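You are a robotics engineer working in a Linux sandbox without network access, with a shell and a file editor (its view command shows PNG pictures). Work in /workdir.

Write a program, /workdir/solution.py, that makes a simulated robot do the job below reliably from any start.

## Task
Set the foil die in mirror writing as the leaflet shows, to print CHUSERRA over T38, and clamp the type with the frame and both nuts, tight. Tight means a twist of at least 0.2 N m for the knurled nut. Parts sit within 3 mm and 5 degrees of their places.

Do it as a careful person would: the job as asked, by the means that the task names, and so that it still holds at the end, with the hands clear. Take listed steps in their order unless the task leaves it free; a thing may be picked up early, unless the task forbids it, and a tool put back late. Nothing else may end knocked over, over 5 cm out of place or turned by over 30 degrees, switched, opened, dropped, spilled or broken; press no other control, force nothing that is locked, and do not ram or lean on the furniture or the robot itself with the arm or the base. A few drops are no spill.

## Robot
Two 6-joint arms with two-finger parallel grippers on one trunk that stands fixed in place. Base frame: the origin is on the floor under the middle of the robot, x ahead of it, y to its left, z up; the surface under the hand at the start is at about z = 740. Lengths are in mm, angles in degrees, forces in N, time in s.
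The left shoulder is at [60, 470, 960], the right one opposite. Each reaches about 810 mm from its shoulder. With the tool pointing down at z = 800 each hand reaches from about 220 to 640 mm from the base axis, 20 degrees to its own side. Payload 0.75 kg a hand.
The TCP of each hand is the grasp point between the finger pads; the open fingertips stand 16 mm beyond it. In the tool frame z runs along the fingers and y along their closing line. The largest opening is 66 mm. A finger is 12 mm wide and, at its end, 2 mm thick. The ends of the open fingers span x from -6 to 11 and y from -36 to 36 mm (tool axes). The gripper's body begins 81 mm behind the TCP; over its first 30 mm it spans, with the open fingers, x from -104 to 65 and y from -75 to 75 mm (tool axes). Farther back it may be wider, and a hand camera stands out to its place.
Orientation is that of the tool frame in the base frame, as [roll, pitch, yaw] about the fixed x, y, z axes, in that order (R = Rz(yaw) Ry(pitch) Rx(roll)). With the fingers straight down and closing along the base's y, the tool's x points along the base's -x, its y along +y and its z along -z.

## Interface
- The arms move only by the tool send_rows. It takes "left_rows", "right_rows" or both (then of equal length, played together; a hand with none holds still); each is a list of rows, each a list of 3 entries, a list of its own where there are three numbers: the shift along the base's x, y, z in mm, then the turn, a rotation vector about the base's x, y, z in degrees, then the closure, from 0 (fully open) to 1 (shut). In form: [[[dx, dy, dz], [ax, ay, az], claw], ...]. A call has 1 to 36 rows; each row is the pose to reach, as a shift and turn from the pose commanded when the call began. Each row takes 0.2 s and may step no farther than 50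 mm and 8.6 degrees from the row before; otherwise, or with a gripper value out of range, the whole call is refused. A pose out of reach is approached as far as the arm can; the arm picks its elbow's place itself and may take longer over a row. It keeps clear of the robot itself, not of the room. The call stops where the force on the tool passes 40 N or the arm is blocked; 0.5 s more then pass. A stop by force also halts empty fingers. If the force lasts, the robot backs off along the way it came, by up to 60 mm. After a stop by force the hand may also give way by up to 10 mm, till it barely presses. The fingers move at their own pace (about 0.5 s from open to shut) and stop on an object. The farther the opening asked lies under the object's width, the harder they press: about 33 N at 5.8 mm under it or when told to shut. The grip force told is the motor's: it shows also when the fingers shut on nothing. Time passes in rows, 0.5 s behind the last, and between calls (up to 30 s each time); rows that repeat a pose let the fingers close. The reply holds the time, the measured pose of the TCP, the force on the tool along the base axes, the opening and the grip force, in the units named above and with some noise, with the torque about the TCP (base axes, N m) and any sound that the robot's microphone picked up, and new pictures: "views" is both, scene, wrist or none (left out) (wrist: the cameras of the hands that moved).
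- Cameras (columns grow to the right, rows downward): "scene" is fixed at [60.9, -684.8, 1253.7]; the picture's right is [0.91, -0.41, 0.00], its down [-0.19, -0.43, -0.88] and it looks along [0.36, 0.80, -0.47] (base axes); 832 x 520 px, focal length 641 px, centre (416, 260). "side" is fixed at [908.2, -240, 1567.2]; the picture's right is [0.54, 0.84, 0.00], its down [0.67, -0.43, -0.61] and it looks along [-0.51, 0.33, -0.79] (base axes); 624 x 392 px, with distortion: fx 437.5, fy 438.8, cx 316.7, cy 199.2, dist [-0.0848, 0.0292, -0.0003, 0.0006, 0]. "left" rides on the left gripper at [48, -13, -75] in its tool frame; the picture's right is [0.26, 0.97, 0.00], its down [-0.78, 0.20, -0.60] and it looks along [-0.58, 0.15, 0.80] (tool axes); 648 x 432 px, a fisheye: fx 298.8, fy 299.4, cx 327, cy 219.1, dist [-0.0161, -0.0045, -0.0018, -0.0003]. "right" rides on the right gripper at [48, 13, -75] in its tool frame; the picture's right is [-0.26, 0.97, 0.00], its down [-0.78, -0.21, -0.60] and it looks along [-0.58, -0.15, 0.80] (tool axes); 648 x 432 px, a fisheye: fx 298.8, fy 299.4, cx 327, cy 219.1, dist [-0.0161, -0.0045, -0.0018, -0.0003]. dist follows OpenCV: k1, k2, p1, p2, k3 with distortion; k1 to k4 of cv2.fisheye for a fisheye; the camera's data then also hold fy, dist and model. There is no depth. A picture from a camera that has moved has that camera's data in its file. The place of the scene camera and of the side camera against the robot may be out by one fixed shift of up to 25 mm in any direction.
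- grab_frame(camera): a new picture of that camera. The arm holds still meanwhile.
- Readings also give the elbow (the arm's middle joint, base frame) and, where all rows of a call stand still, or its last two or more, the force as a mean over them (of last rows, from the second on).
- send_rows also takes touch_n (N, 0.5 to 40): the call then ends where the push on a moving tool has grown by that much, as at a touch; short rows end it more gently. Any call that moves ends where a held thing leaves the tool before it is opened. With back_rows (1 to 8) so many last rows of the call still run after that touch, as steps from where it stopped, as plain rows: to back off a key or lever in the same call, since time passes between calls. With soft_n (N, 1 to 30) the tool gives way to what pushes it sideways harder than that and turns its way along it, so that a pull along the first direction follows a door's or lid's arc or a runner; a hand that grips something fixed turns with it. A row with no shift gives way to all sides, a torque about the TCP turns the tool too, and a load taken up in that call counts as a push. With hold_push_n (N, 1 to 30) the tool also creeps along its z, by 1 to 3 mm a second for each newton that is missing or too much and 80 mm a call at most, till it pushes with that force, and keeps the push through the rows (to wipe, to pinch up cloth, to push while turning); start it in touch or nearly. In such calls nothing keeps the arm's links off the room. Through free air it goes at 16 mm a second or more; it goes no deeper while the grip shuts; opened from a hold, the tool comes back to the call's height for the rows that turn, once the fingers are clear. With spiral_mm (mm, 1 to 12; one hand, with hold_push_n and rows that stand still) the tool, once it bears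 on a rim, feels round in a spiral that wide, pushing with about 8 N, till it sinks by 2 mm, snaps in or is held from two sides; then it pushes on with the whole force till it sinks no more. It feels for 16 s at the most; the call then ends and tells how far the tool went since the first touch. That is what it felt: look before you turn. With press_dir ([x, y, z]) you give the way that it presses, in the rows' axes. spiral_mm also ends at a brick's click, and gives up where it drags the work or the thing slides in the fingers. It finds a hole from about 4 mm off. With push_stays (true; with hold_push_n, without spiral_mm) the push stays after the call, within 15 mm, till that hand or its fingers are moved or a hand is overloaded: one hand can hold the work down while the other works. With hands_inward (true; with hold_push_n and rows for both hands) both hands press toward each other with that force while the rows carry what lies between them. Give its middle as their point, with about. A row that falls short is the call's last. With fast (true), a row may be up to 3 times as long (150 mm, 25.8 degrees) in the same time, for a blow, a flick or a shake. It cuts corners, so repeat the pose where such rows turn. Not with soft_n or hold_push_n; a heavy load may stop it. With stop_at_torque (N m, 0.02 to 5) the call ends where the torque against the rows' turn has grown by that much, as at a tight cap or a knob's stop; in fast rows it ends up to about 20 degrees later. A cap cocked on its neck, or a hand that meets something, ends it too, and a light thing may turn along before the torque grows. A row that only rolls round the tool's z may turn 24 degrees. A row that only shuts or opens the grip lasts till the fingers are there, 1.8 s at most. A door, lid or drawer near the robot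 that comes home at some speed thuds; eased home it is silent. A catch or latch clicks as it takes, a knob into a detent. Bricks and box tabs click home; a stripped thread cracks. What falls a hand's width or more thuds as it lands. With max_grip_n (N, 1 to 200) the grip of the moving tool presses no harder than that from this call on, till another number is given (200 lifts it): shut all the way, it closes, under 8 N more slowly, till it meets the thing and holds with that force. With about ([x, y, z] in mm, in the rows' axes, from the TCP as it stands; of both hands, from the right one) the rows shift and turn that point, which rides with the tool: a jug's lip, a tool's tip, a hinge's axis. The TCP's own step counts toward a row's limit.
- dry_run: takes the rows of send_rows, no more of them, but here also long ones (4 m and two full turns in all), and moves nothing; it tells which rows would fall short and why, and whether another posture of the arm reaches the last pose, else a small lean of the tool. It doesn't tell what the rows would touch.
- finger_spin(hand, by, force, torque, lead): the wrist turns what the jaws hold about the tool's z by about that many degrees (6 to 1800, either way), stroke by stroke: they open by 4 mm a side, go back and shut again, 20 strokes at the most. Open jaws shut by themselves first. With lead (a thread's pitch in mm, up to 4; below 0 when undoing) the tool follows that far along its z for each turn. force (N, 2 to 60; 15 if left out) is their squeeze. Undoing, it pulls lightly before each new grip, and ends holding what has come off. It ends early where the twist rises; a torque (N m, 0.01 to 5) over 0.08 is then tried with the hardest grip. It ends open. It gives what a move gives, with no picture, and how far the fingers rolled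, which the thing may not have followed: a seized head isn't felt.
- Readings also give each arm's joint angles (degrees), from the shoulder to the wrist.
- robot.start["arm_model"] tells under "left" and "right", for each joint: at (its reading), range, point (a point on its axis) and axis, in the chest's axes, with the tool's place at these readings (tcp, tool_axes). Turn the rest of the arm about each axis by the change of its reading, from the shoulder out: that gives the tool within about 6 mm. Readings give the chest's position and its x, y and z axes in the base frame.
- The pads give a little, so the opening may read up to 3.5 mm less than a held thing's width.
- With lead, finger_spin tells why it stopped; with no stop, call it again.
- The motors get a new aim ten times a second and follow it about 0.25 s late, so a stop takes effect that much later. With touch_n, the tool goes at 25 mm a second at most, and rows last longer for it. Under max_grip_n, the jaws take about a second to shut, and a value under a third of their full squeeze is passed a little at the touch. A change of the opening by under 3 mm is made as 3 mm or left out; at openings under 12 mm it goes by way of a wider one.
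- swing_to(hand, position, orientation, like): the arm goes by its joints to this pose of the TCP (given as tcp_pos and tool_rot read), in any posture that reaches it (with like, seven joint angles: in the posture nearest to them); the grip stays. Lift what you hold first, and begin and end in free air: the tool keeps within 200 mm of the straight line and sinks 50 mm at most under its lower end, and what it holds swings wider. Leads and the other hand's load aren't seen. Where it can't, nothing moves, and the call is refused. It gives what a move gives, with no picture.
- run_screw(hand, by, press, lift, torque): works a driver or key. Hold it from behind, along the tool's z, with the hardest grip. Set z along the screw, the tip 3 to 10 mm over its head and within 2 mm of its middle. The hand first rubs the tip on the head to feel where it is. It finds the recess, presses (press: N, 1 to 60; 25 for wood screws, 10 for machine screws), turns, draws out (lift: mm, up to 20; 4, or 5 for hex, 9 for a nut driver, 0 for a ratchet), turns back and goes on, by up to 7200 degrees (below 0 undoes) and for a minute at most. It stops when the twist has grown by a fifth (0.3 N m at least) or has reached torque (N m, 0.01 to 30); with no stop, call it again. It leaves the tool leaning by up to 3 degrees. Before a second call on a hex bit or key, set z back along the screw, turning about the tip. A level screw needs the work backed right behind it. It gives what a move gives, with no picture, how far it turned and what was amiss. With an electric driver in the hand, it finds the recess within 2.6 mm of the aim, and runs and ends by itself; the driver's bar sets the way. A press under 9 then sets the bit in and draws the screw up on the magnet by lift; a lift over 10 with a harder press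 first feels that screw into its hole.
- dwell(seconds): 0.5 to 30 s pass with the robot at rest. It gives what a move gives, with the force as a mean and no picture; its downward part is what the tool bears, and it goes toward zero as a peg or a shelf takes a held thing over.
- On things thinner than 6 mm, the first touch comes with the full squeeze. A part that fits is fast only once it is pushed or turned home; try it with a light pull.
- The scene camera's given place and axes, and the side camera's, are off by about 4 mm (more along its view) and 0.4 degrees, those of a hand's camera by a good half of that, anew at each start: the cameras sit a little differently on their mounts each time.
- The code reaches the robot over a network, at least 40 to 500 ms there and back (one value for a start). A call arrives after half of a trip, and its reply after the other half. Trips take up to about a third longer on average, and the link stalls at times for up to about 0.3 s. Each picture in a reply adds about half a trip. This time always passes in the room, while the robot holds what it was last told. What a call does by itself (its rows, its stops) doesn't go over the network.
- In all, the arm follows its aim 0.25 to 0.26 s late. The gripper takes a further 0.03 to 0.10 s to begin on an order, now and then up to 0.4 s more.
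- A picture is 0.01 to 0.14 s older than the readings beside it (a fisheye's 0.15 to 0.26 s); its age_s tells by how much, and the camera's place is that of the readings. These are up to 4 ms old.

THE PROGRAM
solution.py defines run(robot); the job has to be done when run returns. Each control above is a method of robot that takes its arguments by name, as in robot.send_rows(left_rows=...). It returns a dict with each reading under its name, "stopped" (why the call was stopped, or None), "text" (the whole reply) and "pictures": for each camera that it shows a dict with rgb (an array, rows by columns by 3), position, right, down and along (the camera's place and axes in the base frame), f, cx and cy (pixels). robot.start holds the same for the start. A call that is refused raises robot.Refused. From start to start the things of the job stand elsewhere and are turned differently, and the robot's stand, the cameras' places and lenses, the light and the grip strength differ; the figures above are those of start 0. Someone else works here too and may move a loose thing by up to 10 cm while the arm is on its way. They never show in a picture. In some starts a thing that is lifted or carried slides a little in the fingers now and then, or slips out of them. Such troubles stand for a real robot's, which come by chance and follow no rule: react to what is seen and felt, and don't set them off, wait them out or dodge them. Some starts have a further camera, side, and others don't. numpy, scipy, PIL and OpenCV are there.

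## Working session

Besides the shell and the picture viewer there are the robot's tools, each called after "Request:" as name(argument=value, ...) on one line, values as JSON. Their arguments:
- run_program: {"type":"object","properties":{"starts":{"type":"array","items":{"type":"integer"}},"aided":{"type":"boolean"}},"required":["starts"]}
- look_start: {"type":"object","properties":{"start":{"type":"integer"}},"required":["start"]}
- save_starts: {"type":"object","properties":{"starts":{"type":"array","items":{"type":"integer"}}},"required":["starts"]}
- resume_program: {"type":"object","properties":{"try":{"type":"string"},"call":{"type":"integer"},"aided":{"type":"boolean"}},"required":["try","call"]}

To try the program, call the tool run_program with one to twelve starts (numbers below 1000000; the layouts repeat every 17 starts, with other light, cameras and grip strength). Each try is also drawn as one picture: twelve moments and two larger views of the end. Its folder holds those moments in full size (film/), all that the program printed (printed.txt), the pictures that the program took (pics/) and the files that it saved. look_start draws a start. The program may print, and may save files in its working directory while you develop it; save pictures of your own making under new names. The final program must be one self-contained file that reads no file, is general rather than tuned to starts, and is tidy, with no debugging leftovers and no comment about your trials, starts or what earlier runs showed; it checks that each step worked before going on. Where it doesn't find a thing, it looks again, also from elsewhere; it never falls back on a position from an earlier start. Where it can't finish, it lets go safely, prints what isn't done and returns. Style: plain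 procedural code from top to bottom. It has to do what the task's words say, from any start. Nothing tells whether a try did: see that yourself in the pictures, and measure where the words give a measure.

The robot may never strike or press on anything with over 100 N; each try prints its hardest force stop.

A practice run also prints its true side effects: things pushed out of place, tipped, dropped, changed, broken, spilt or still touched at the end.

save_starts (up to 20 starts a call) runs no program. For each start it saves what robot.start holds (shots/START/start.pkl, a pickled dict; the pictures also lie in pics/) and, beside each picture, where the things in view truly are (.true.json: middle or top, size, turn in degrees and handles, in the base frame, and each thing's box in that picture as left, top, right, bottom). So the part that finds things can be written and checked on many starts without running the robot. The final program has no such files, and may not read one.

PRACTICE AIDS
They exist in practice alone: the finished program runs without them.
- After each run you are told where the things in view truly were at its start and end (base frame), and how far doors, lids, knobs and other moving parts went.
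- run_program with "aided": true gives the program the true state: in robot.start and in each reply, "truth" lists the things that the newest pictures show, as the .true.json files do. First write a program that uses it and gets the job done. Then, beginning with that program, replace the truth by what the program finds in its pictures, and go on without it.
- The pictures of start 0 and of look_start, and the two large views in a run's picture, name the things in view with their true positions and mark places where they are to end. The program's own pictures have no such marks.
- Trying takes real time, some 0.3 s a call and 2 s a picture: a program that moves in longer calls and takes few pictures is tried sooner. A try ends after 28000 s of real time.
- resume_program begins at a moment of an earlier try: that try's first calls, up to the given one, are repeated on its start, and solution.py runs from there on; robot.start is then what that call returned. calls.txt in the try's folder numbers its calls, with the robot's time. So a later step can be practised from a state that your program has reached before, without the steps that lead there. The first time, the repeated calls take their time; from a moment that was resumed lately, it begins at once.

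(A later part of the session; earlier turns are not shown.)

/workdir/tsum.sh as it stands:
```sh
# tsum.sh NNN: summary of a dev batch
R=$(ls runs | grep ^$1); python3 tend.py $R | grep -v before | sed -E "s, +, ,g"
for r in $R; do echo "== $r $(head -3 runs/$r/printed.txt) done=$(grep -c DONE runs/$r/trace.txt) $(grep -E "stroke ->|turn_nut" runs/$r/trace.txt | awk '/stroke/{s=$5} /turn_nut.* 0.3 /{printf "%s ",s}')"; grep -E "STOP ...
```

Request:
run_program(starts=[40,52,53,54,55,56,57,58,59,60,61,62], aided=true)

```text
start 40: the program ran to its end; ended at 2637 s after 1065 calls; force stops 0; side effects: none; picture: runs/031_start40/film.png
truly, at the start (base frame, mm): type holder middle [487.0, -20.0, 768.0], turned -90.0 degrees; letter c type middle [383.0, -128.0, 762.0], turned -60.0 degrees; letter h type middle [583.0, 13.0, 762.0], turned -16.0 degrees; letter u type middle [465.0, -328.0, 762.0], turned 146.0 degrees; letter s type middle [386.0, 22.0, 762.0], turned 140.0 degrees; letter e type middle [490.0, 279.0, 762.0], turned 108.0 degrees; letter r type middle [570.0, -118.0, 762.0], turned 109.0 degrees; letter r type middle [418.0, -76.0, 762.0], turned 139.0 degrees; letter a type middle [527.0, -374.0, 750.0], turned 11.0 degrees; letter t type middle [529.0, -140.0, 762.0], turned -106.0 degrees; figure three type middle [379.0, 62.0, 762.0], turned -70.0 degrees; figure eight type middle [555.0, -302.0, 762.0], turned -169.0 degrees; clamp frame middle [593.0, 202.0, 752.0], turned 95.0 degrees; knurled nut middle [593.0, -203.0, 753.0], turned 56.0 degrees; knurled nut middle [491.0, -208.0, 753.0], turned -109.0 degrees; letter b type middle [407.0, 172.0, 762.0], turned -90.0 degrees
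truly, at the end (base frame, mm): type holder middle [448.0, -22.0, 768.0], turned -72.0 degrees; letter c type middle [481.0, -65.0, 775.0], turned -72.0 degrees; letter h type middle [476.0, -51.0, 775.0], turned -72.0 degrees; letter u type middle [472.0, -37.0, 775.0], turned -72.0 degrees; letter s type middle [467.0, -24.0, 775.0], turned -72.0 degrees; letter e type middle [464.0, -12.0, 775.0], turned -72.0 degrees; letter r type middle [454.0, 18.0, 775.0], turned -72.0 degrees; letter r type middle [459.0, 2.0, 775.0], turned -72.0 degrees; letter a type middle [449.0, 32.0, 775.0], turned -72.0 degrees; letter t type middle [435.0, -40.0, 775.0], turned -72.0 degrees; figure three type middle [431.0, -28.0, 775.0], turned -72.0 degrees; figure eight type middle [427.0, -16.0, 775.0], turned -72.0 degrees; clamp frame middle [449.0, -23.0, 773.0], turned -72.0 degrees; knurled nut middle [425.0, 49.0, 782.0], turned 76.0 degrees; knurled nut middle [471.0, -94.0, 782.0], turned 104.0 degrees; letter o type middle [472.0, 219.0, 762.0], turned -90.0 degrees

start 52: the program ran to its end; ended at 8069 s after 4772 calls; force stops 0; side effects: none; picture: runs/031_start52/film.png
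truly, at the start (base frame, mm): type holder middle [486.0, -22.0, 768.0], turned -90.0 degrees; letter c type middle [364.0, 13.0, 754.0], turned 10.0 degrees; letter h type middle [434.0, 218.0, 762.0], turned -180.0 degrees; letter u type middle [414.0, -20.0, 762.0], turned 66.0 degrees; letter s type middle [555.0, 16.0, 762.0], turned -56.0 degrees; letter e type middle [377.0, 131.0, 762.0], turned -110.0 degrees; letter r type middle [377.0, -317.0, 762.0], turned -21.0 degrees; letter r type middle [446.0, 298.0, 762.0], turned 109.0 degrees; letter a type middle [498.0, -354.0, 758.0], turned 153.0 degrees; letter t type middle [446.0, -325.0, 762.0], turned -160.0 degrees; figure three type middle [477.0, 108.0, 762.0], turned -154.0 degrees; figure eight type middle [537.0, -202.0, 762.0], turned -137.0 degrees; clamp frame middle [617.0, 202.0, 751.0], turned 10.0 degrees; knurled nut middle [446.0, -202.0, 753.0], turned -1.0 degrees; knurled nut middle [466.0, -263.0, 753.0], turned -81.0 degrees; letter b type middle [407.0, 170.0, 762.0], turned -90.0 degrees
truly, at the end (base frame, mm): type holder middle [451.0, -11.0, 768.0], turned -75.0 degrees; letter c type middle [482.0, -53.0, 775.0], turned -75.0 degrees; letter h type middle [478.0, -38.0, 775.0], turned -75.0 degrees; letter u type middle [474.0, -24.0, 775.0], turned -75.0 degrees; letter s type middle [470.0, -11.0, 775.0], turned -75.0 degrees; letter e type middle [467.0, 2.0, 775.0], turned -75.0 degrees; letter r type middle [459.0, 29.0, 775.0], turned -75.0 degrees; letter r type middle [463.0, 15.0, 775.0], turned -75.0 degrees; letter a type middle [455.0, 43.0, 775.0], turned -75.0 degrees; letter t type middle [437.0, -26.0, 775.0], turned -75.0 degrees; figure three type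 middle [434.0, -14.0, 775.0], turned -75.0 degrees; figure eight type middle [431.0, -2.0, 775.0], turned -75.0 degrees; clamp frame middle [452.0, -11.0, 773.0], turned -75.0 degrees; knurled nut middle [471.0, -83.0, 782.0], turned -30.0 degrees; knurled nut middle [432.0, 62.0, 783.0], turned 159.0 degrees; letter o type middle [472.0, 217.0, 762.0], turned -90.0 degrees
Not done: tightening the second nut and all that follows (too many tries).

start 53: the program ran to its end; ended at 3258 s after 1212 calls; force stops 0; side effects: none; picture: runs/031_start53/film.png
truly, at the start (base frame, mm): type holder middle [580.0, 21.0, 768.0], turned 70.0 degrees; letter c type middle [452.0, -159.0, 762.0], turned -16.0 degrees; letter h type middle [436.0, 2.0, 762.0], turned -17.0 degrees; letter u type middle [528.0, -226.0, 762.0], turned 7.0 degrees; letter s type middle [555.0, 366.0, 757.0], turned 15.0 degrees; letter e type middle [482.0, -1.0, 762.0], turned -17.0 degrees; letter r type middle [485.0, 151.0, 762.0], turned 169.0 degrees; letter r type middle [404.0, 159.0, 747.0], turned -169.0 degrees; letter a type middle [617.0, -250.0, 762.0], turned 43.0 degrees; letter t type middle [494.0, -234.0, 762.0], turned 103.0 degrees; figure three type middle [446.0, 290.0, 762.0], turned 46.0 degrees; figure eight type middle [493.0, -315.0, 746.0], turned -13.0 degrees; clamp frame middle [676.0, 306.0, 749.0], turned -89.0 degrees; knurled nut middle [563.0, -119.0, 753.0], turned -25.0 degrees; knurled nut middle [498.0, -185.0, 753.0], turned -89.0 degrees; figure six type middle [522.0, -115.0, 762.0], turned -90.0 degrees
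truly, at the end (base frame, mm): type holder middle [451.0, 18.0, 768.0], turned 81.0 degrees; letter c type middle [441.0, 71.0, 775.0], turned 81.0 degrees; letter h type middle [439.0, 57.0, 775.0], turned 81.0 degrees; letter u type middle [436.0, 42.0, 775.0], turned 80.0 degrees; letter s type middle [434.0, 27.0, 775.0], turned 80.0 degrees; letter e type middle [432.0, 14.0, 775.0], turned 80.0 degrees; letter r type middle [429.0, 0.0, 775.0], turned 81.0 degrees; letter r type middle [427.0, -15.0, 775.0], turned 80.0 degrees; letter a type middle [424.0, -29.0, 775.0], turned 80.0 degrees; letter t type middle [470.0, 28.0, 775.0], turned 81.0 degrees; figure three type middle [468.0, 15.0, 775.0], turned 81.0 degrees; figure eight type middle [466.0, 3.0, 775.0], turned 81.0 degrees; clamp frame middle [450.0, 18.0, 773.0], turned 80.0 degrees; knurled nut middle [463.0, 92.0, 782.0], turned 164.0 degrees; knurled nut middle [438.0, -56.0, 782.0], turned -79.0 degrees; letter b type middle [457.0, 222.0, 762.0], turned -90.0 degrees

start 54: the program ran to its end; ended at 2313 s after 985 calls; force stops 0; side effects: none; picture: runs/031_start54/film.png
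truly, at the start (base frame, mm): type holder middle [396.0, 66.0, 768.0], turned -4.0 degrees; letter c type middle [440.0, -243.0, 762.0], turned 179.0 degrees; letter h type middle [528.0, 79.0, 762.0], turned -93.0 degrees; letter u type middle [344.0, -35.0, 762.0], turned -124.0 degrees; letter s type middle [584.0, -19.0, 746.0], turned 3.0 degrees; letter e type middle [483.0, -102.0, 762.0], turned -123.0 degrees; letter r type middle [426.0, -289.0, 762.0], turned -60.0 degrees; letter r type middle [400.0, -17.0, 762.0], turned 67.0 degrees; letter a type middle [498.0, -175.0, 762.0], turned -119.0 degrees; letter t type middle [532.0, -68.0, 762.0], turned -85.0 degrees; figure three type middle [434.0, 311.0, 762.0], turned 128.0 degrees; figure eight type middle [527.0, -14.0, 762.0], turned 59.0 degrees; clamp frame middle [529.0, 303.0, 752.0], turned -87.0 degrees; knurled nut middle [366.0, 141.0, 753.0], turned 175.0 degrees; knurled nut middle [445.0, -17.0, 753.0], turned -41.0 degrees; letter b type middle [357.0, 222.0, 762.0], turned -90.0 degrees
truly, at the end (base frame, mm): type holder middle [398.0, 82.0, 768.0], turned 7.0 degrees; letter c type middle [446.0, 106.0, 775.0], turned 7.0 degrees; letter h type middle [432.0, 104.0, 775.0], turned 7.0 degrees; letter u type middle [417.0, 102.0, 775.0], turned 7.0 degrees; letter s type middle [403.0, 100.0, 775.0], turned 7.0 degrees; letter e type middle [391.0, 99.0, 775.0], turned 7.0 degrees; letter r type middle [360.0, 95.0, 775.0], turned 7.0 degrees; letter r type middle [376.0, 97.0, 775.0], turned 6.0 degrees; letter a type middle [345.0, 94.0, 775.0], turned 7.0 degrees; letter t type middle [413.0, 65.0, 775.0], turned 7.0 degrees; figure three type middle [400.0, 64.0, 775.0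], turned 7.0 degrees; figure eight type middle [388.0, 62.0, 775.0], turned 7.0 degrees; clamp frame middle [398.0, 82.0, 773.0], turned 6.0 degrees; knurled nut middle [472.0, 90.0, 782.0], turned 95.0 degrees; knurled nut middle [323.0, 73.0, 782.0], turned 16.0 degrees; letter o type middle [422.0, 269.0, 762.0], turned -90.0 degrees

start 55: the program ran to its end; ended at 2259 s after 923 calls; force stops 0; side effects: none; picture: runs/031_start55/film.png
truly, at the start (base frame, mm): type holder middle [397.0, 48.0, 768.0], turned 90.0 degrees; letter c type middle [302.0, -18.0, 762.0], turned 49.0 degrees; letter h type middle [301.0, 345.0, 762.0], turned -118.0 degrees; letter u type middle [371.0, -268.0, 762.0], turned -81.0 degrees; letter s type middle [401.0, 234.0, 762.0], turned 3.0 degrees; letter e type middle [501.0, -106.0, 762.0], turned -161.0 degrees; letter r type middle [392.0, 173.0, 762.0], turned 28.0 degrees; letter r type middle [280.0, 35.0, 762.0], turned -166.0 degrees; letter a type middle [323.0, -340.0, 754.0], turned 113.0 degrees; letter t type middle [429.0, -325.0, 750.0], turned -158.0 degrees; figure three type middle [282.0, 86.0, 762.0], turned 12.0 degrees; figure eight type middle [488.0, -43.0, 762.0], turned -90.0 degrees; clamp frame middle [494.0, 267.0, 752.0], turned -64.0 degrees; knurled nut middle [497.0, 35.0, 753.0], turned 158.0 degrees; knurled nut middle [467.0, -276.0, 753.0], turned 163.0 degrees; letter b type middle [307.0, 222.0, 762.0], turned -90.0 degrees
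truly, at the end (base frame, mm): type holder middle [397.0, 48.0, 768.0], turned 90.0 degrees; letter c type middle [379.0, 99.0, 775.0], turned 90.0 degrees; letter h type middle [379.0, 84.0, 775.0], turned 90.0 degrees; letter u type middle [379.0, 69.0, 775.0], turned 90.0 degrees; letter s type middle [379.0, 56.0, 775.0], turned 90.0 degrees; letter e type middle [379.0, 43.0, 775.0], turned 90.0 degrees; letter r type middle [378.0, 12.0, 775.0], turned 90.0 degrees; letter r type middle [379.0, 27.0, 775.0], turned 89.0 degrees; letter a type middle [378.0, -3.0, 775.0], turned 90.0 degrees; letter t type middle [415.0, 61.0, 775.0], turned 90.0 degrees; figure three type middle [415.0, 48.0, 775.0], turned 90.0 degrees; figure eight type middle [415.0, 36.0, 775.0], turned 90.0 degrees; clamp frame middle [396.0, 49.0, 773.0], turned 90.0 degrees; knurled nut middle [397.0, 123.0, 782.0], turned 156.0 degrees; knurled nut middle [396.0, -27.0, 782.0], turned -67.0 degrees; letter o type middle [372.0, 269.0, 762.0], turned -90.0 degrees

start 56: the program ran to its end; ended at 2406 s after 946 calls; force stops 0; side effects: none; picture: runs/031_start56/film.png
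truly, at the start (base frame, mm): type holder middle [437.0, 80.0, 768.0], turned -90.0 degrees; letter c type middle [511.0, 99.0, 762.0], turned 134.0 degrees; letter h type middle [379.0, 235.0, 762.0], turned -136.0 degrees; letter u type middle [351.0, 17.0, 762.0], turned -154.0 degrees; letter s type middle [338.0, 354.0, 762.0], turned 120.0 degrees; letter e type middle [527.0, 168.0, 762.0], turned 100.0 degrees; letter r type middle [301.0, 61.0, 747.0], turned -180.0 degrees; letter r type middle [332.0, -59.0, 762.0], turned 166.0 degrees; letter a type middle [313.0, -207.0, 754.0], turned -166.0 degrees; letter t type middle [470.0, -42.0, 762.0], turned 9.0 degrees; figure three type middle [382.0, 316.0, 762.0], turned -157.0 degrees; figure eight type middle [547.0, 39.0, 762.0], turned 9.0 degrees; clamp frame middle [546.0, 269.0, 752.0], turned -147.0 degrees; knurled nut middle [357.0, 148.0, 753.0], turned -38.0 degrees; knurled nut middle [359.0, -198.0, 753.0], turned -164.0 degrees; letter b type middle [357.0, 272.0, 762.0], turned -90.0 degrees
truly, at the end (base frame, mm): type holder middle [410.0, 91.0, 768.0], turned -110.0 degrees; letter c type middle [409.0, 37.0, 775.0], turned -110.0 degrees; letter h type middle [414.0, 51.0, 775.0], turned -110.0 degrees; letter u type middle [420.0, 65.0, 775.0], turned -110.0 degrees; letter s type middle [424.0, 78.0, 775.0], turned -110.0 degrees; letter e type middle [429.0, 90.0, 775.0], turned -110.0 degrees; letter r type middle [439.0, 117.0, 775.0], turned -110.0 degrees; letter r type middle [434.0, 103.0, 775.0], turned -110.0 degrees; letter a type middle [444.0, 131.0, 775.0], turned -110.0 degrees; letter t type middle [388.0, 85.0, 775.0], turned -110.0 degrees; figure three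 type middle [393.0, 97.0, 775.0], turned -111.0 degrees; figure eight type middle [397.0, 109.0, 775.0], turned -111.0 degrees; clamp frame middle [410.0, 90.0, 773.0], turned -111.0 degrees; knurled nut middle [383.0, 21.0, 782.0], turned 156.0 degrees; knurled nut middle [436.0, 161.0, 782.0], turned -135.0 degrees; letter o type middle [423.0, 322.0, 762.0], turned -78.0 degrees

start 57: the program ran to its end; ended at 2739 s after 1042 calls; force stops 1, the hardest at 40 N; side effects: none; picture: runs/031_start57/film.png
truly, at the start (base frame, mm): type holder middle [487.0, -20.0, 768.0], turned -90.0 degrees; letter c type middle [383.0, -128.0, 762.0], turned -60.0 degrees; letter h type middle [583.0, 13.0, 762.0], turned -16.0 degrees; letter u type middle [465.0, -328.0, 762.0], turned 146.0 degrees; letter s type middle [386.0, 22.0, 762.0], turned 140.0 degrees; letter e type middle [490.0, 279.0, 762.0], turned 108.0 degrees; letter r type middle [570.0, -118.0, 762.0], turned 109.0 degrees; letter r type middle [418.0, -76.0, 762.0], turned 139.0 degrees; letter a type middle [527.0, -374.0, 750.0], turned 11.0 degrees; letter t type middle [529.0, -140.0, 762.0], turned -106.0 degrees; figure three type middle [379.0, 62.0, 762.0], turned -70.0 degrees; figure eight type middle [555.0, -302.0, 762.0], turned -169.0 degrees; clamp frame middle [593.0, 202.0, 752.0], turned 95.0 degrees; knurled nut middle [593.0, -203.0, 753.0], turned 56.0 degrees; knurled nut middle [491.0, -208.0, 753.0], turned -109.0 degrees; letter b type middle [407.0, 172.0, 762.0], turned -90.0 degrees
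truly, at the end (base frame, mm): type holder middle [448.0, -22.0, 768.0], turned -71.0 degrees; letter c type middle [481.0, -64.0, 775.0], turned -71.0 degrees; letter h type middle [476.0, -50.0, 775.0], turned -71.0 degrees; letter u type middle [471.0, -36.0, 775.0], turned -71.0 degrees; letter s type middle [467.0, -23.0, 775.0], turned -71.0 degrees; letter e type middle [463.0, -11.0, 775.0], turned -71.0 degrees; letter r type middle [458.0, 2.0, 775.0], turned -71.0 degrees; letter r type middle [453.0, 16.0, 775.0], turned -71.0 degrees; letter a type middle [449.0, 30.0, 775.0], turned -71.0 degrees; letter t type middle [435.0, -40.0, 775.0], turned -71.0 degrees; figure three type middle [431.0, -28.0, 775.0], turned -71.0 degrees; figure eight type middle [426.0, -16.0, 775.0], turned -71.0 degrees; clamp frame middle [448.0, -23.0, 773.0], turned -71.0 degrees; knurled nut middle [423.0, 49.0, 782.0], turned -167.0 degrees; knurled nut middle [472.0, -93.0, 781.0], turned 159.0 degrees; letter o type middle [472.0, 219.0, 762.0], turned -90.0 degrees

start 58: the program ran to its end; ended at 2523 s after 966 calls; force stops 0; side effects: none; picture: runs/031_start58/film.png
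truly, at the start (base frame, mm): type holder middle [380.0, 68.0, 768.0], turned -90.0 degrees; letter c type middle [276.0, -97.0, 762.0], turned -80.0 degrees; letter h type middle [466.0, 57.0, 762.0], turned -69.0 degrees; letter u type middle [419.0, -139.0, 762.0], turned -10.0 degrees; letter s type middle [457.0, -15.0, 762.0], turned 82.0 degrees; letter e type middle [304.0, 96.0, 762.0], turned -173.0 degrees; letter r type middle [312.0, 15.0, 762.0], turned 58.0 degrees; letter r type middle [517.0, 253.0, 758.0], turned -77.0 degrees; letter a type middle [270.0, -152.0, 762.0], turned 66.0 degrees; letter t type middle [480.0, -240.0, 762.0], turned -71.0 degrees; figure three type middle [278.0, 171.0, 762.0], turned 139.0 degrees; figure eight type middle [420.0, -227.0, 762.0], turned 4.0 degrees; clamp frame middle [437.0, 378.0, 752.0], turned -4.0 degrees; knurled nut middle [486.0, -70.0, 753.0], turned -15.0 degrees; knurled nut middle [370.0, -197.0, 753.0], turned -57.0 degrees; figure six type middle [364.0, -77.0, 762.0], turned -90.0 degrees
truly, at the end (base frame, mm): type holder middle [379.0, 67.0, 768.0], turned -91.0 degrees; letter c type middle [396.0, 16.0, 775.0], turned -91.0 degrees; letter h type middle [396.0, 31.0, 775.0], turned -91.0 degrees; letter u type middle [396.0, 46.0, 775.0], turned -91.0 degrees; letter s type middle [396.0, 59.0, 775.0], turned -91.0 degrees; letter e type middle [397.0, 73.0, 775.0], turned -91.0 degrees; letter r type middle [397.0, 87.0, 775.0], turned -91.0 degrees; letter r type middle [397.0, 101.0, 775.0], turned -91.0 degrees; letter a type middle [398.0, 117.0, 775.0], turned -91.0 degrees; letter t type middle [360.0, 55.0, 775.0], turned -92.0 degrees; figure three type middle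 [361.0, 68.0, 775.0], turned -92.0 degrees; figure eight type middle [361.0, 80.0, 775.0], turned -92.0 degrees; clamp frame middle [379.0, 67.0, 773.0], turned -92.0 degrees; knurled nut middle [377.0, -8.0, 782.0], turned -119.0 degrees; knurled nut middle [380.0, 142.0, 782.0], turned -22.0 degrees; letter o type middle [366.0, 307.0, 762.0], turned -90.0 degrees

start 59: the program ran to its end; ended at 2713 s after 1029 calls; force stops 1, the hardest at 40 N; side effects: none; picture: runs/031_start59/film.png
truly, at the start (base frame, mm): type holder middle [433.0, 77.0, 768.0], turned -90.0 degrees; letter c type middle [521.0, 123.0, 762.0], turned 43.0 degrees; letter h type middle [340.0, 415.0, 748.0], turned -78.0 degrees; letter u type middle [467.0, -43.0, 762.0], turned 152.0 degrees; letter s type middle [325.0, 158.0, 762.0], turned 23.0 degrees; letter e type middle [333.0, 202.0, 762.0], turned 16.0 degrees; letter r type middle [334.0, -224.0, 762.0], turned -70.0 degrees; letter r type middle [584.0, 356.0, 747.0], turned 31.0 degrees; letter a type middle [531.0, -229.0, 762.0], turned -77.0 degrees; letter t type middle [351.0, 103.0, 762.0], turned 113.0 degrees; figure three type middle [577.0, 166.0, 746.0], turned 37.0 degrees; figure eight type middle [470.0, -132.0, 762.0], turned -23.0 degrees; clamp frame middle [507.0, 292.0, 752.0], turned -90.0 degrees; knurled nut middle [440.0, 218.0, 753.0], turned -173.0 degrees; knurled nut middle [539.0, -147.0, 753.0], turned -132.0 degrees; figure six type middle [419.0, -68.0, 762.0], turned -90.0 degrees
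truly, at the end (base frame, mm): type holder middle [398.0, 80.0, 768.0], turned -116.0 degrees; letter c type middle [392.0, 26.0, 775.0], turned -116.0 degrees; letter h type middle [398.0, 40.0, 775.0], turned -116.0 degrees; letter u type middle [405.0, 53.0, 775.0], turned -116.0 degrees; letter s type middle [411.0, 67.0, 775.0], turned -116.0 degrees; letter e type middle [418.0, 80.0, 775.0], turned -116.0 degrees; letter r type middle [424.0, 92.0, 775.0], turned -116.0 degrees; letter r type middle [430.0, 105.0, 775.0], turned -116.0 degrees; letter a type middle [437.0, 118.0, 775.0], turned -116.0 degrees; letter t type middle [376.0, 76.0, 775.0], turned -116.0 degrees; figure three type middle [382.0, 88.0, 775.0], turned -116.0 degrees; figure eight type middle [388.0, 100.0, 775.0], turned -117.0 degrees; clamp frame middle [398.0, 79.0, 773.0], turned -116.0 degrees; knurled nut middle [365.0, 13.0, 782.0], turned 100.0 degrees; knurled nut middle [431.0, 148.0, 782.0], turned -56.0 degrees; letter o type middle [417.0, 316.0, 762.0], turned -90.0 degrees

start 60: the program ran to its end; ended at 2980 s after 1081 calls; force stops 0; side effects: none; picture: runs/031_start60/film.png
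truly, at the start (base frame, mm): type holder middle [487.0, 80.0, 768.0], turned -90.0 degrees; letter c type middle [462.0, -210.0, 762.0], turned 141.0 degrees; letter h type middle [417.0, 238.0, 762.0], turned -96.0 degrees; letter u type middle [381.0, -122.0, 762.0], turned 10.0 degrees; letter s type middle [572.0, 207.0, 762.0], turned -23.0 degrees; letter e type middle [416.0, 128.0, 762.0], turned 2.0 degrees; letter r type middle [515.0, -263.0, 747.0], turned -152.0 degrees; letter r type middle [581.0, 398.0, 762.0], turned 100.0 degrees; letter a type middle [583.0, -60.0, 762.0], turned -26.0 degrees; letter t type middle [420.0, 35.0, 762.0], turned 151.0 degrees; figure three type middle [421.0, 354.0, 762.0], turned 85.0 degrees; figure eight type middle [587.0, -261.0, 746.0], turned -33.0 degrees; clamp frame middle [601.0, 307.0, 752.0], turned -22.0 degrees; knurled nut middle [378.0, 122.0, 753.0], turned -160.0 degrees; knurled nut middle [472.0, -254.0, 745.0], turned 173.0 degrees; letter b type middle [407.0, 272.0, 762.0], turned -90.0 degrees
truly, at the end (base frame, mm): type holder middle [440.0, 96.0, 768.0], turned -125.0 degrees; letter c type middle [427.0, 44.0, 775.0], turned -125.0 degrees; letter h type middle [435.0, 56.0, 775.0], turned -125.0 degrees; letter u type middle [444.0, 69.0, 775.0], turned -125.0 degrees; letter s type middle [451.0, 80.0, 775.0], turned -125.0 degrees; letter e type middle [459.0, 91.0, 775.0], turned -125.0 degrees; letter r type middle [475.0, 114.0, 775.0], turned -125.0 degrees; letter r type middle [467.0, 102.0, 775.0], turned -125.0 degrees; letter a type middle [483.0, 126.0, 775.0], turned -125.0 degrees; letter t type middle [418.0, 95.0, 775.0], turned -125.0 degrees; figure three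 type middle [426.0, 106.0, 775.0], turned -125.0 degrees; figure eight type middle [433.0, 116.0, 775.0], turned -125.0 degrees; clamp frame middle [440.0, 95.0, 773.0], turned -125.0 degrees; knurled nut middle [398.0, 34.0, 782.0], turned 171.0 degrees; knurled nut middle [483.0, 158.0, 782.0], turned -151.0 degrees; letter o type middle [472.0, 319.0, 762.0], turned -90.0 degrees

start 61: the program ran to its end; ended at 2294 s after 839 calls; force stops 0; side effects: none; picture: runs/031_start61/film.png
truly, at the start (base frame, mm): type holder middle [387.0, -70.0, 768.0], turned -90.0 degrees; letter c type middle [461.0, -339.0, 762.0], turned 26.0 degrees; letter h type middle [328.0, 94.0, 762.0], turned -90.0 degrees; letter u type middle [460.0, -96.0, 762.0], turned 135.0 degrees; letter s type middle [462.0, -164.0, 762.0], turned 40.0 degrees; letter e type middle [350.0, 224.0, 762.0], turned -50.0 degrees; letter r type middle [374.0, -260.0, 762.0], turned 120.0 degrees; letter r type middle [510.0, -12.0, 762.0], turned 51.0 degrees; letter a type middle [294.0, -206.0, 762.0], turned -2.0 degrees; letter t type middle [312.0, -270.0, 762.0], turned -172.0 degrees; figure three type middle [405.0, 178.0, 762.0], turned -171.0 degrees; figure eight type middle [454.0, 23.0, 762.0], turned -119.0 degrees; clamp frame middle [507.0, 209.0, 752.0], turned -122.0 degrees; knurled nut middle [284.0, -39.0, 753.0], turned 128.0 degrees; knurled nut middle [442.0, -279.0, 753.0], turned 115.0 degrees; letter b type middle [307.0, 122.0, 762.0], turned -90.0 degrees
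truly, at the end (base frame, mm): type holder middle [388.0, -72.0, 768.0], turned -91.0 degrees; letter c type middle [406.0, -123.0, 775.0], turned -91.0 degrees; letter h type middle [406.0, -108.0, 775.0], turned -91.0 degrees; letter u type middle [406.0, -93.0, 775.0], turned -90.0 degrees; letter s type middle [406.0, -79.0, 775.0], turned -90.0 degrees; letter e type middle [406.0, -66.0, 775.0], turned -90.0 degrees; letter r type middle [406.0, -37.0, 775.0], turned -91.0 degrees; letter r type middle [406.0, -52.0, 775.0], turned -90.0 degrees; letter a type middle [406.0, -22.0, 775.0], turned -90.0 degrees; letter t type middle [370.0, -85.0, 775.0], turned -91.0 degrees; figure three type middle [370.0, -72.0, 775.0], turned -91.0 degrees; figure eight type middle [370.0, -60.0, 775.0], turned -90.0 degrees; clamp frame middle [389.0, -73.0, 773.0], turned -91.0 degrees; knurled nut middle [389.0, 3.0, 782.0], turned 146.0 degrees; knurled nut middle [387.0, -147.0, 782.0], turned 41.0 degrees; figure six type middle [372.0, -215.0, 762.0], turned -90.0 degrees

start 62: the program ran to its end; ended at 3109 s after 851 calls; force stops 0; side effects: none; picture: runs/031_start62/film.png
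truly, at the start (base frame, mm): type holder middle [509.0, -27.0, 768.0], turned 149.0 degrees; letter c type middle [505.0, -191.0, 762.0], turned -149.0 degrees; letter h type middle [586.0, 130.0, 762.0], turned -120.0 degrees; letter u type middle [465.0, 134.0, 762.0], turned 31.0 degrees; letter s type middle [401.0, 292.0, 762.0], turned 36.0 degrees; letter e type middle [368.0, -20.0, 762.0], turned -32.0 degrees; letter r type middle [400.0, 160.0, 762.0], turned -88.0 degrees; letter r type middle [637.0, 85.0, 750.0], turned 82.0 degrees; letter a type middle [502.0, -303.0, 762.0], turned 21.0 degrees; letter t type middle [480.0, -271.0, 762.0], turned 59.0 degrees; figure three type middle [405.0, 101.0, 762.0], turned -84.0 degrees; figure eight type middle [371.0, -263.0, 762.0], turned -30.0 degrees; clamp frame middle [535.0, 296.0, 752.0], turned -91.0 degrees; knurled nut middle [408.0, -161.0, 753.0], turned 128.0 degrees; knurled nut middle [550.0, -275.0, 753.0], turned 129.0 degrees; letter b type middle [401.0, 204.0, 762.0], turned -90.0 degrees
truly, at the end (base frame, mm): type holder middle [426.0, -8.0, 768.0], turned 114.0 degrees; letter c type middle [389.0, 32.0, 775.0], turned 114.0 degrees; letter h type middle [396.0, 17.0, 775.0], turned 113.0 degrees; letter u type middle [402.0, 2.0, 775.0], turned 113.0 degrees; letter s type middle [408.0, -10.0, 775.0], turned 113.0 degrees; letter e type middle [413.0, -22.0, 775.0], turned 114.0 degrees; letter r type middle [418.0, -35.0, 775.0], turned 114.0 degrees; letter r type middle [424.0, -48.0, 775.0], turned 114.0 degrees; letter a type middle [430.0, -61.0, 775.0], turned 114.0 degrees; letter t type middle [438.0, 10.0, 775.0], turned 113.0 degrees; figure three type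 middle [443.0, -2.0, 775.0], turned 113.0 degrees; figure eight type middle [448.0, -13.0, 775.0], turned 114.0 degrees; clamp frame middle [426.0, -7.0, 773.0], turned 114.0 degrees; knurled nut middle [403.0, 56.0, 789.0], turned 51.0 degrees; knurled nut middle [550.0, -275.0, 753.0], turned 129.0 degrees; letter o type middle [466.0, 251.0, 762.0], turned -90.0 degrees
Not done: putting on the first nut and all that follows (no free place to set a part down).
```

```bash
cd /workdir; bash tsum.sh 031 2>&1 | cut -c1-140 | awk '!s[substr($0,6)]++ || /==/ || /end/' | head -70
```

```text
031_start40 slides 2 calls 1065 t 2636.6
 end C-0.4 H+0.1 U+1.2 S+1.1 E+1.8 R+1.3 R-0.6 A-0.1 T+0.2 3+1.0 8+1.2 framez25 nutz34 nutz34
031_start52 slides 2 calls 4772 t 8069.2
 end C-2.9 H-3.0 U-2.0 S-1.8 E-2.0 R-1.3 R-1.0 A-0.2 T-2.0 3-1.0 8-0.5 framez25 nutz34 nutz35
031_start53 slides 2 calls 1212 t 3258.3
 end C-0.7 H+0.5 U+0.9 S-0.5 E-0.5 R-0.5 R-0.7 A+0.3 T-0.1 3+0.2 8+0.9 framez25 nutz34 nutz34
031_start54 slides 2 calls 985 t 2312.7
 end C-0.9 H+0.3 U+0.8 S+0.5 E+1.5 R+0.7 R-0.5 A-0.2 T-0.1 3+0.3 8+1.0 framez25 nutz34 nutz34
031_start55 slides 3 calls 923 t 2258.5
 end C-0.5 H-0.1 U+0.5 S+1.3 E+1.4 R-0.3 R-0.4 A-0.1 T+0.1 3+0.5 8+1.4 framez25 nutz34 nutz34
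031_start56 slides 0 calls 946 t 2406.1
 end C-0.4 H+0.1 U+0.5 S+0.7 E+0.8 R+1.2 R+1.2 A+1.7 T+0.3 3+0.7 8+0.9 framez25 nutz34 nutz34
031_start57 slides 2 calls 1042 t 2738.7
 end C-1.0 H-0.5 U+0.2 S+0.4 E+0.9 R+1.3 R+1.3 A+2.1 T-0.1 3+0.6 8+0.6 framez25 nutz34 nutz33
031_start58 slides 0 calls 966 t 2522.4
 end C-0.8 H-0.4 U+0.2 S+1.0 E+0.1 R+0.4 R+1.3 A+0.6 T-0.6 3-0.2 8+0.7 framez25 nutz34 nutz34
031_start59 slides 4 calls 1029 t 2713.3
 end C-0.3 H-0.1 U+0.7 S-0.7 E-2.4 R-1.5 R-0.9 A-0.3 T+0.3 3+0.3 8-0.2 framez25 nutz34 nutz34
031_start60 slides 0 calls 1081 t 2979.6
 end C-1.4 H-0.5 U-0.7 S+0.1 E-0.4 R+0.3 R+0.8 A+1.7 T+0.5 3+0.3 8+1.0 framez25 nutz34 nutz34
031_start61 slides 2 calls 839 t 2293.6
 end C-0.8 H-0.4 U+0.2 S-0.0 E+0.1 R+0.4 R+0.3 A+0.6 T+0.4 3+0.8 8+1.7 framez25 nutz34 nutz34
031_start62 slides 8 calls 851 t 3108.4
 end C+0.1 H-1.1 U-1.6 S-1.2 E-1.1 R-0.7 R-0.1 A+0.9 T-1.3 3-0.9 8-0.1 framez25 nutz41
== 031_start40  done=1 0.43 0.41 0.41 0.44 
 195 641 pick raises Mishap(' 9 (left hand): the held thing left the tool; the commanded pose is now the measu
 263 878 pick raises Mishap(' 9 (right hand): the held thing left the tool; the commanded pose is now the meas
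== 031_start52 Not done: tightening the second nut and all that follows (too many tries). done=1 
 44 182 put_down raises Mishap(' 12 (right hand): the held thing left the tool; the commanded pose is now the 
 205 735 seat_type raises Mishap(' 6 (left hand): the held thing left the tool; the commanded pose is now the 
 502 1848 pick raises Mishap(' 10 (left hand): the held thing left the tool; the commanded pose is now the mea
== 031_start53  done=1 0.51 0.38 0.44 0.44 
== 031_start54  done=1 0.41 0.42 0.51 0.47 
== 031_start55  done=1 0.56 0.41 0.53 0.42 
== 031_start56  done=1 0.41 0.38 0.42 0.42 
 153 558 seat_type raises Mishap(' 16 (left hand): the held thing left the tool; the commanded pose is now the
== 031_start57  done=1 0.51 0.35 0.46 0.42 
 87 322 STOPPED  5 (left hand): the force on the tool passed its limit at 40 N (the readings are from after th
 87 324 drag raises Mishap(' 5 (left hand): the force on the tool passed its limit at 40 N (the readings are f
== 031_start58  done=1 0.47 0.43 0.43 0.44 
 50 200 pick raises Mishap(' 17 (right hand): the held thing left the tool; the commanded pose is now the meas
 118 444 pick raises Mishap(' 10 (right hand): the held thing left the tool; the commanded pose is now the mea
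 190 710 pick raises Mishap(' 8 (left hand): the held thing left the tool; the commanded pose is now the measu
 235 884 pick raises Mishap(' 23 (left hand): the held thing left the tool; the commanded pose is now the meas
== 031_start59  done=1 0.41 0.42 0.47 0.43 
 81 305 STOPPED  6 (right hand): the force on the tool passed its limit at 40 N (the readings are from after t
 81 307 drag raises Mishap(' 6 (right hand): the force on the tool passed its limit at 40 N (the readings are 
== 031_start60  done=1 0.51 0.43 0.51 0.42 
== 031_start61  done=1 0.42 0.38 0.43 0.40 
== 031_start62 Not done: putting on the first nut and all that follows (no free place to set a part down). done=1 
 517 1852 seat_frame raises Mishap(' 7 (left hand): the held thing left the tool; the commanded pose is now th
 712 2577 seat_nut raises Mishap(' 6 (left hand): the held thing left the tool; the commanded pose is now the 
 736 2664 pick raises Mishap(' 9 (left hand): the held thing left the tool; the commanded pose is now the meas
 846 3093 put_down raises Unfinished('no free place to set a part down')
 846 3093 recover raises Unfinished('no free place to set a part down')
```

```bash
cd /workdir; n=$(grep -n "putting on the first nut" runs/031_start62/trace.txt | head -1 | cut -d: -f1); tail -n +$n runs/031_start62/trace.txt | sed -E 's/ +/ /g' | grep -vE "land ->|find_bodies -> \[v[0-9]*\]\[\]" | cut -c1-160 | head -60
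```

```text
 688 2491 ===== putting on the first nut
 688 2491 advance <nut [ 409. -159.9 753.1] yaw 3.7 lean 0 |nut d[1. 1.1 0.1] yaw 128 tilt 0> seat the first nut
 688 2491 plan_move -> plan(right w24.6 j34.6 th30 tw0 put) (4s)
 691 2508 still_there -> True v188 <nut [ 409.6 -161. 753.2] yaw 3.7 lean 0 |nut d[1.6 0. 0.2] yaw 128 tilt 0> 
 697 2530 pick -> True width 25.0 (25s)
 697 2530 put_down right plan(right w24.6 j34.6 th30 tw0 put)
 698 2535 see_load -> v189 <nut [478. 47. 797.] yaw -30.4 lean 1 |nut d[-1. -1. -0.] yaw 94 tilt 0> hold [ 5.2 0.1 18.4] 
 703 2547 still_there -> True v190 <nut [487.1 63.7 753.1] yaw -30.1 lean 0 |nut d[ 0.1 -0.3 0.1] yaw 94 tilt 0> 
 703 2547 advance <nut [487.1 63.7 753.1] yaw -30.1 lean 0 |nut d[ 0.1 -0.3 0.1] yaw 94 tilt 0> seat the first nut
 703 2547 plan_move -> plan(left w24.6 j34.6 th10 tw0 SEAT) 
 706 2559 still_there -> True v191 <nut [487.1 64.3 753.1] yaw -30.1 lean 0 |nut d[0.1 0.3 0.1] yaw 94 tilt 0> 
 711 2574 pick -> True width 25.0 (16s)
 711 2574 seat_nut left seat the first nut 0
 712 2574 STOPPED stopped in row 6 (left hand): the held thing left the tool; the commanded pose is now the measured one
 712 2577 seat_nut raises Mishap('stopped in row 6 (left hand): the held thing left the tool; the commanded pose is now the measured one')
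 712 2577 advance raises Mishap('stopped in row 6 (left hand): the held thing left the tool; the commanded pose is now the measured one')
 712 2577 recover
 715 2582 find_again <nut [484.8 62.9 753. ] yaw -31.7 lean 0 |nut d[ 1.8 1.9 -0. ] yaw 87 tilt 0>
 715 2582 examine [484.8 62.9 753. ]
 718 2599 find_bodies -> [v192 v193 v194][<nut [482.4 62.1 752.8] yaw -5.7 lean 0 |nut d[-0.6 1.1 -0.2] yaw 87 tilt 0>] 
 721 2604 find_again <holder [426.7 -7.8 767.7] yaw 113.7 lean 0 |holder d[ 0.7 -0.8 -0.3] yaw 114 tilt 0>
 727 2631 locate <holder [426.7 -7.8 767.7] yaw 113.7 lean 0 |holder d[ 0.7 -0.8 -0.3] yaw 114 tilt 0> [v195 v196 v197]
 727 2631 find_plate -> True <holder [426.8 -8.2 768. ] yaw 113.6 lean 0 |holder d[ 0.8 -1.2 -0. ] yaw 114 tilt 0> (2s)
 727 2631 advance <nut [482.4 62.1 752.8] yaw -5.7 lean 0 |nut d[-0.6 1.1 -0.2] yaw 87 tilt 0> seat the first nut
 727 2631 plan_move -> plan(left w24.6 j34.6 th10 tw0 SEAT) 
 730 2645 still_there -> True v198 <nut [482.3 62.5 752.9] yaw -5.7 lean 0 |nut d[-0.7 1.5 -0.1] yaw 87 tilt 0> 
 736 2661 STOPPED stopped in row 9 (left hand): the held thing left the tool; the commanded pose is now the measured one
 736 2664 pick raises Mishap('stopped in row 9 (left hand): the held thing left the tool; the commanded pose is now the measured one')
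 736 2664 advance raises Mishap('stopped in row 9 (left hand): the held thing left the tool; the commanded pose is now the measured one')
 736 2664 recover
 739 2669 find_again <nut [481.4 62.2 753. ] yaw -5.8 lean 0 |nut d[ 1.4 -0.8 -0. ] yaw 82 tilt 0>
 739 2669 examine [481.4 62.2 753. ]
 742 2688 find_bodies -> [v199 v200 v201][<nut [480.1 63.5 752.7] yaw 4.6 lean 0 |nut d[ 0.1 0.5 -0.3] yaw 82 tilt 0>] 
 745 2693 find_again <holder [426.8 -8.2 768. ] yaw 113.6 lean 0 |holder d[ 0.8 -1.2 -0. ] yaw 114 tilt 0>
 751 2720 locate <holder [426.8 -8.2 768. ] yaw 113.6 lean 0 |holder d[ 0.8 -1.2 -0. ] yaw 114 tilt 0> [v202 v203 v204]
 751 2720 find_plate -> True <holder [426.9 -7.8 768. ] yaw 113.6 lean 0 |holder d[ 0.9 -0.8 -0. ] yaw 114 tilt 0> (2s)
 751 2720 advance <nut [480.1 63.5 752.7] yaw 4.6 lean 0 |nut d[ 0.1 0.5 -0.3] yaw 82 tilt 0> seat the first nut
 751 2720 plan_move -> plan(left w24.6 j34.6 th10 tw0 SEAT) 
 754 2733 still_there -> True v205 <nut [479.9 63.8 752.8] yaw 4.6 lean 0 |nut d[-0.1 0.8 -0.2] yaw 82 tilt 0> 
 759 2748 pick -> True width 25.5 (16s)
 759 2748 seat_nut left seat the first nut 0
 760 2751 see_load -> v206 <nut [397.5 59.8 835.1] yaw -6.2 lean 0 |nut d[-0.5 1.8 1.1] yaw 72 tilt 0> hold [ 3.9 -0. 16.5] 
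 760 2751 see_holder v206 <holder [426.7 -9. 767.6] yaw 113.6 lean 0 |holder d[ 0.7 -2. -0.4] yaw 114 tilt 0> s0.74
 767 2775 in_holder -> [72.3 -0.6 41. ]
 767 2775 feel_in left
 768 2792 in_holder -> [72.6 -0.4 36.5]
 771 2798 see_holder v207 <holder [427.8 -9.6 768.4] yaw 113.9 lean 0 |holder d[ 1.8 -2.6 0.4] yaw 114 tilt 0> s0.76
 771 2798 height_on_studs -> nut inf likely 36.0 s0.37 v207 <nut [397.3 58.9 792. ] yaw 113.9 lean 0 |nut d[-2.7 2.9 2. ] yaw 70 tilt 52> 
 773 2803 see_holder v208 <holder [427.7 -8.4 767.8] yaw 113.7 lean 0 |holder d[ 1.7 -1.4 -0.2] yaw 114 tilt 0> s0.95
 773 2803 height_on_studs -> nut inf likely 36.0 s0.33 v208 <nut [397.7 60.1 792.6] yaw 113.7 lean 0 |nut d[-2.3 4.1 2.6] yaw 70 tilt 52> 
 774 2806 see_holder v209 <holder [426.6 -8.5 767.9] yaw 113.7 lean 0 |holder d[ 0.6 -1.5 -0.1] yaw 114 tilt 0> s0.90
 774 2806 height_on_studs -> nut inf likely 36.0 s0.32 v209 <nut [396.7 60.2 787.9] yaw 113.7 lean 0 |nut d[-3.3 4.2 -2.1] yaw 70 tilt 52> 
 776 2815 see_holder v210 <holder [427.4 -7.8 768.7] yaw 113.4 lean 0 |holder d[ 1.4 -0.8 0.7] yaw 114 tilt 0> s0.73
 776 2815 height_on_studs -> nut inf likely 36.0 s0.43 v210 <nut [397.7 61. 781.2] yaw 113.4 lean 0 |nut d[-2.3 5. -8.8] yaw 70 tilt 52> 
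 776 2815 find_again <nut [397.7 61. 781.2] yaw 113.4 lean 0 |nut d[-2.3 5. -8.8] yaw 70 tilt 52>
 776 2815 examine [397.7 61. 781.2]
 781 2834 find_bodies -> [v211 v212 v213][<type [398.8 57.8 789.9] yaw 83.0 lean 0>] 
 781 2834 advance <type [398.8 57.8 789.9] yaw 83.0 lean 0> None
 781 2834 plan_move -> plan(left w16 j26.0 th0 tw0 put) 
 783 2845 still_there -> True v214 <type [399.1 58.4 789.9] yaw 84.7 lean 0> 
```

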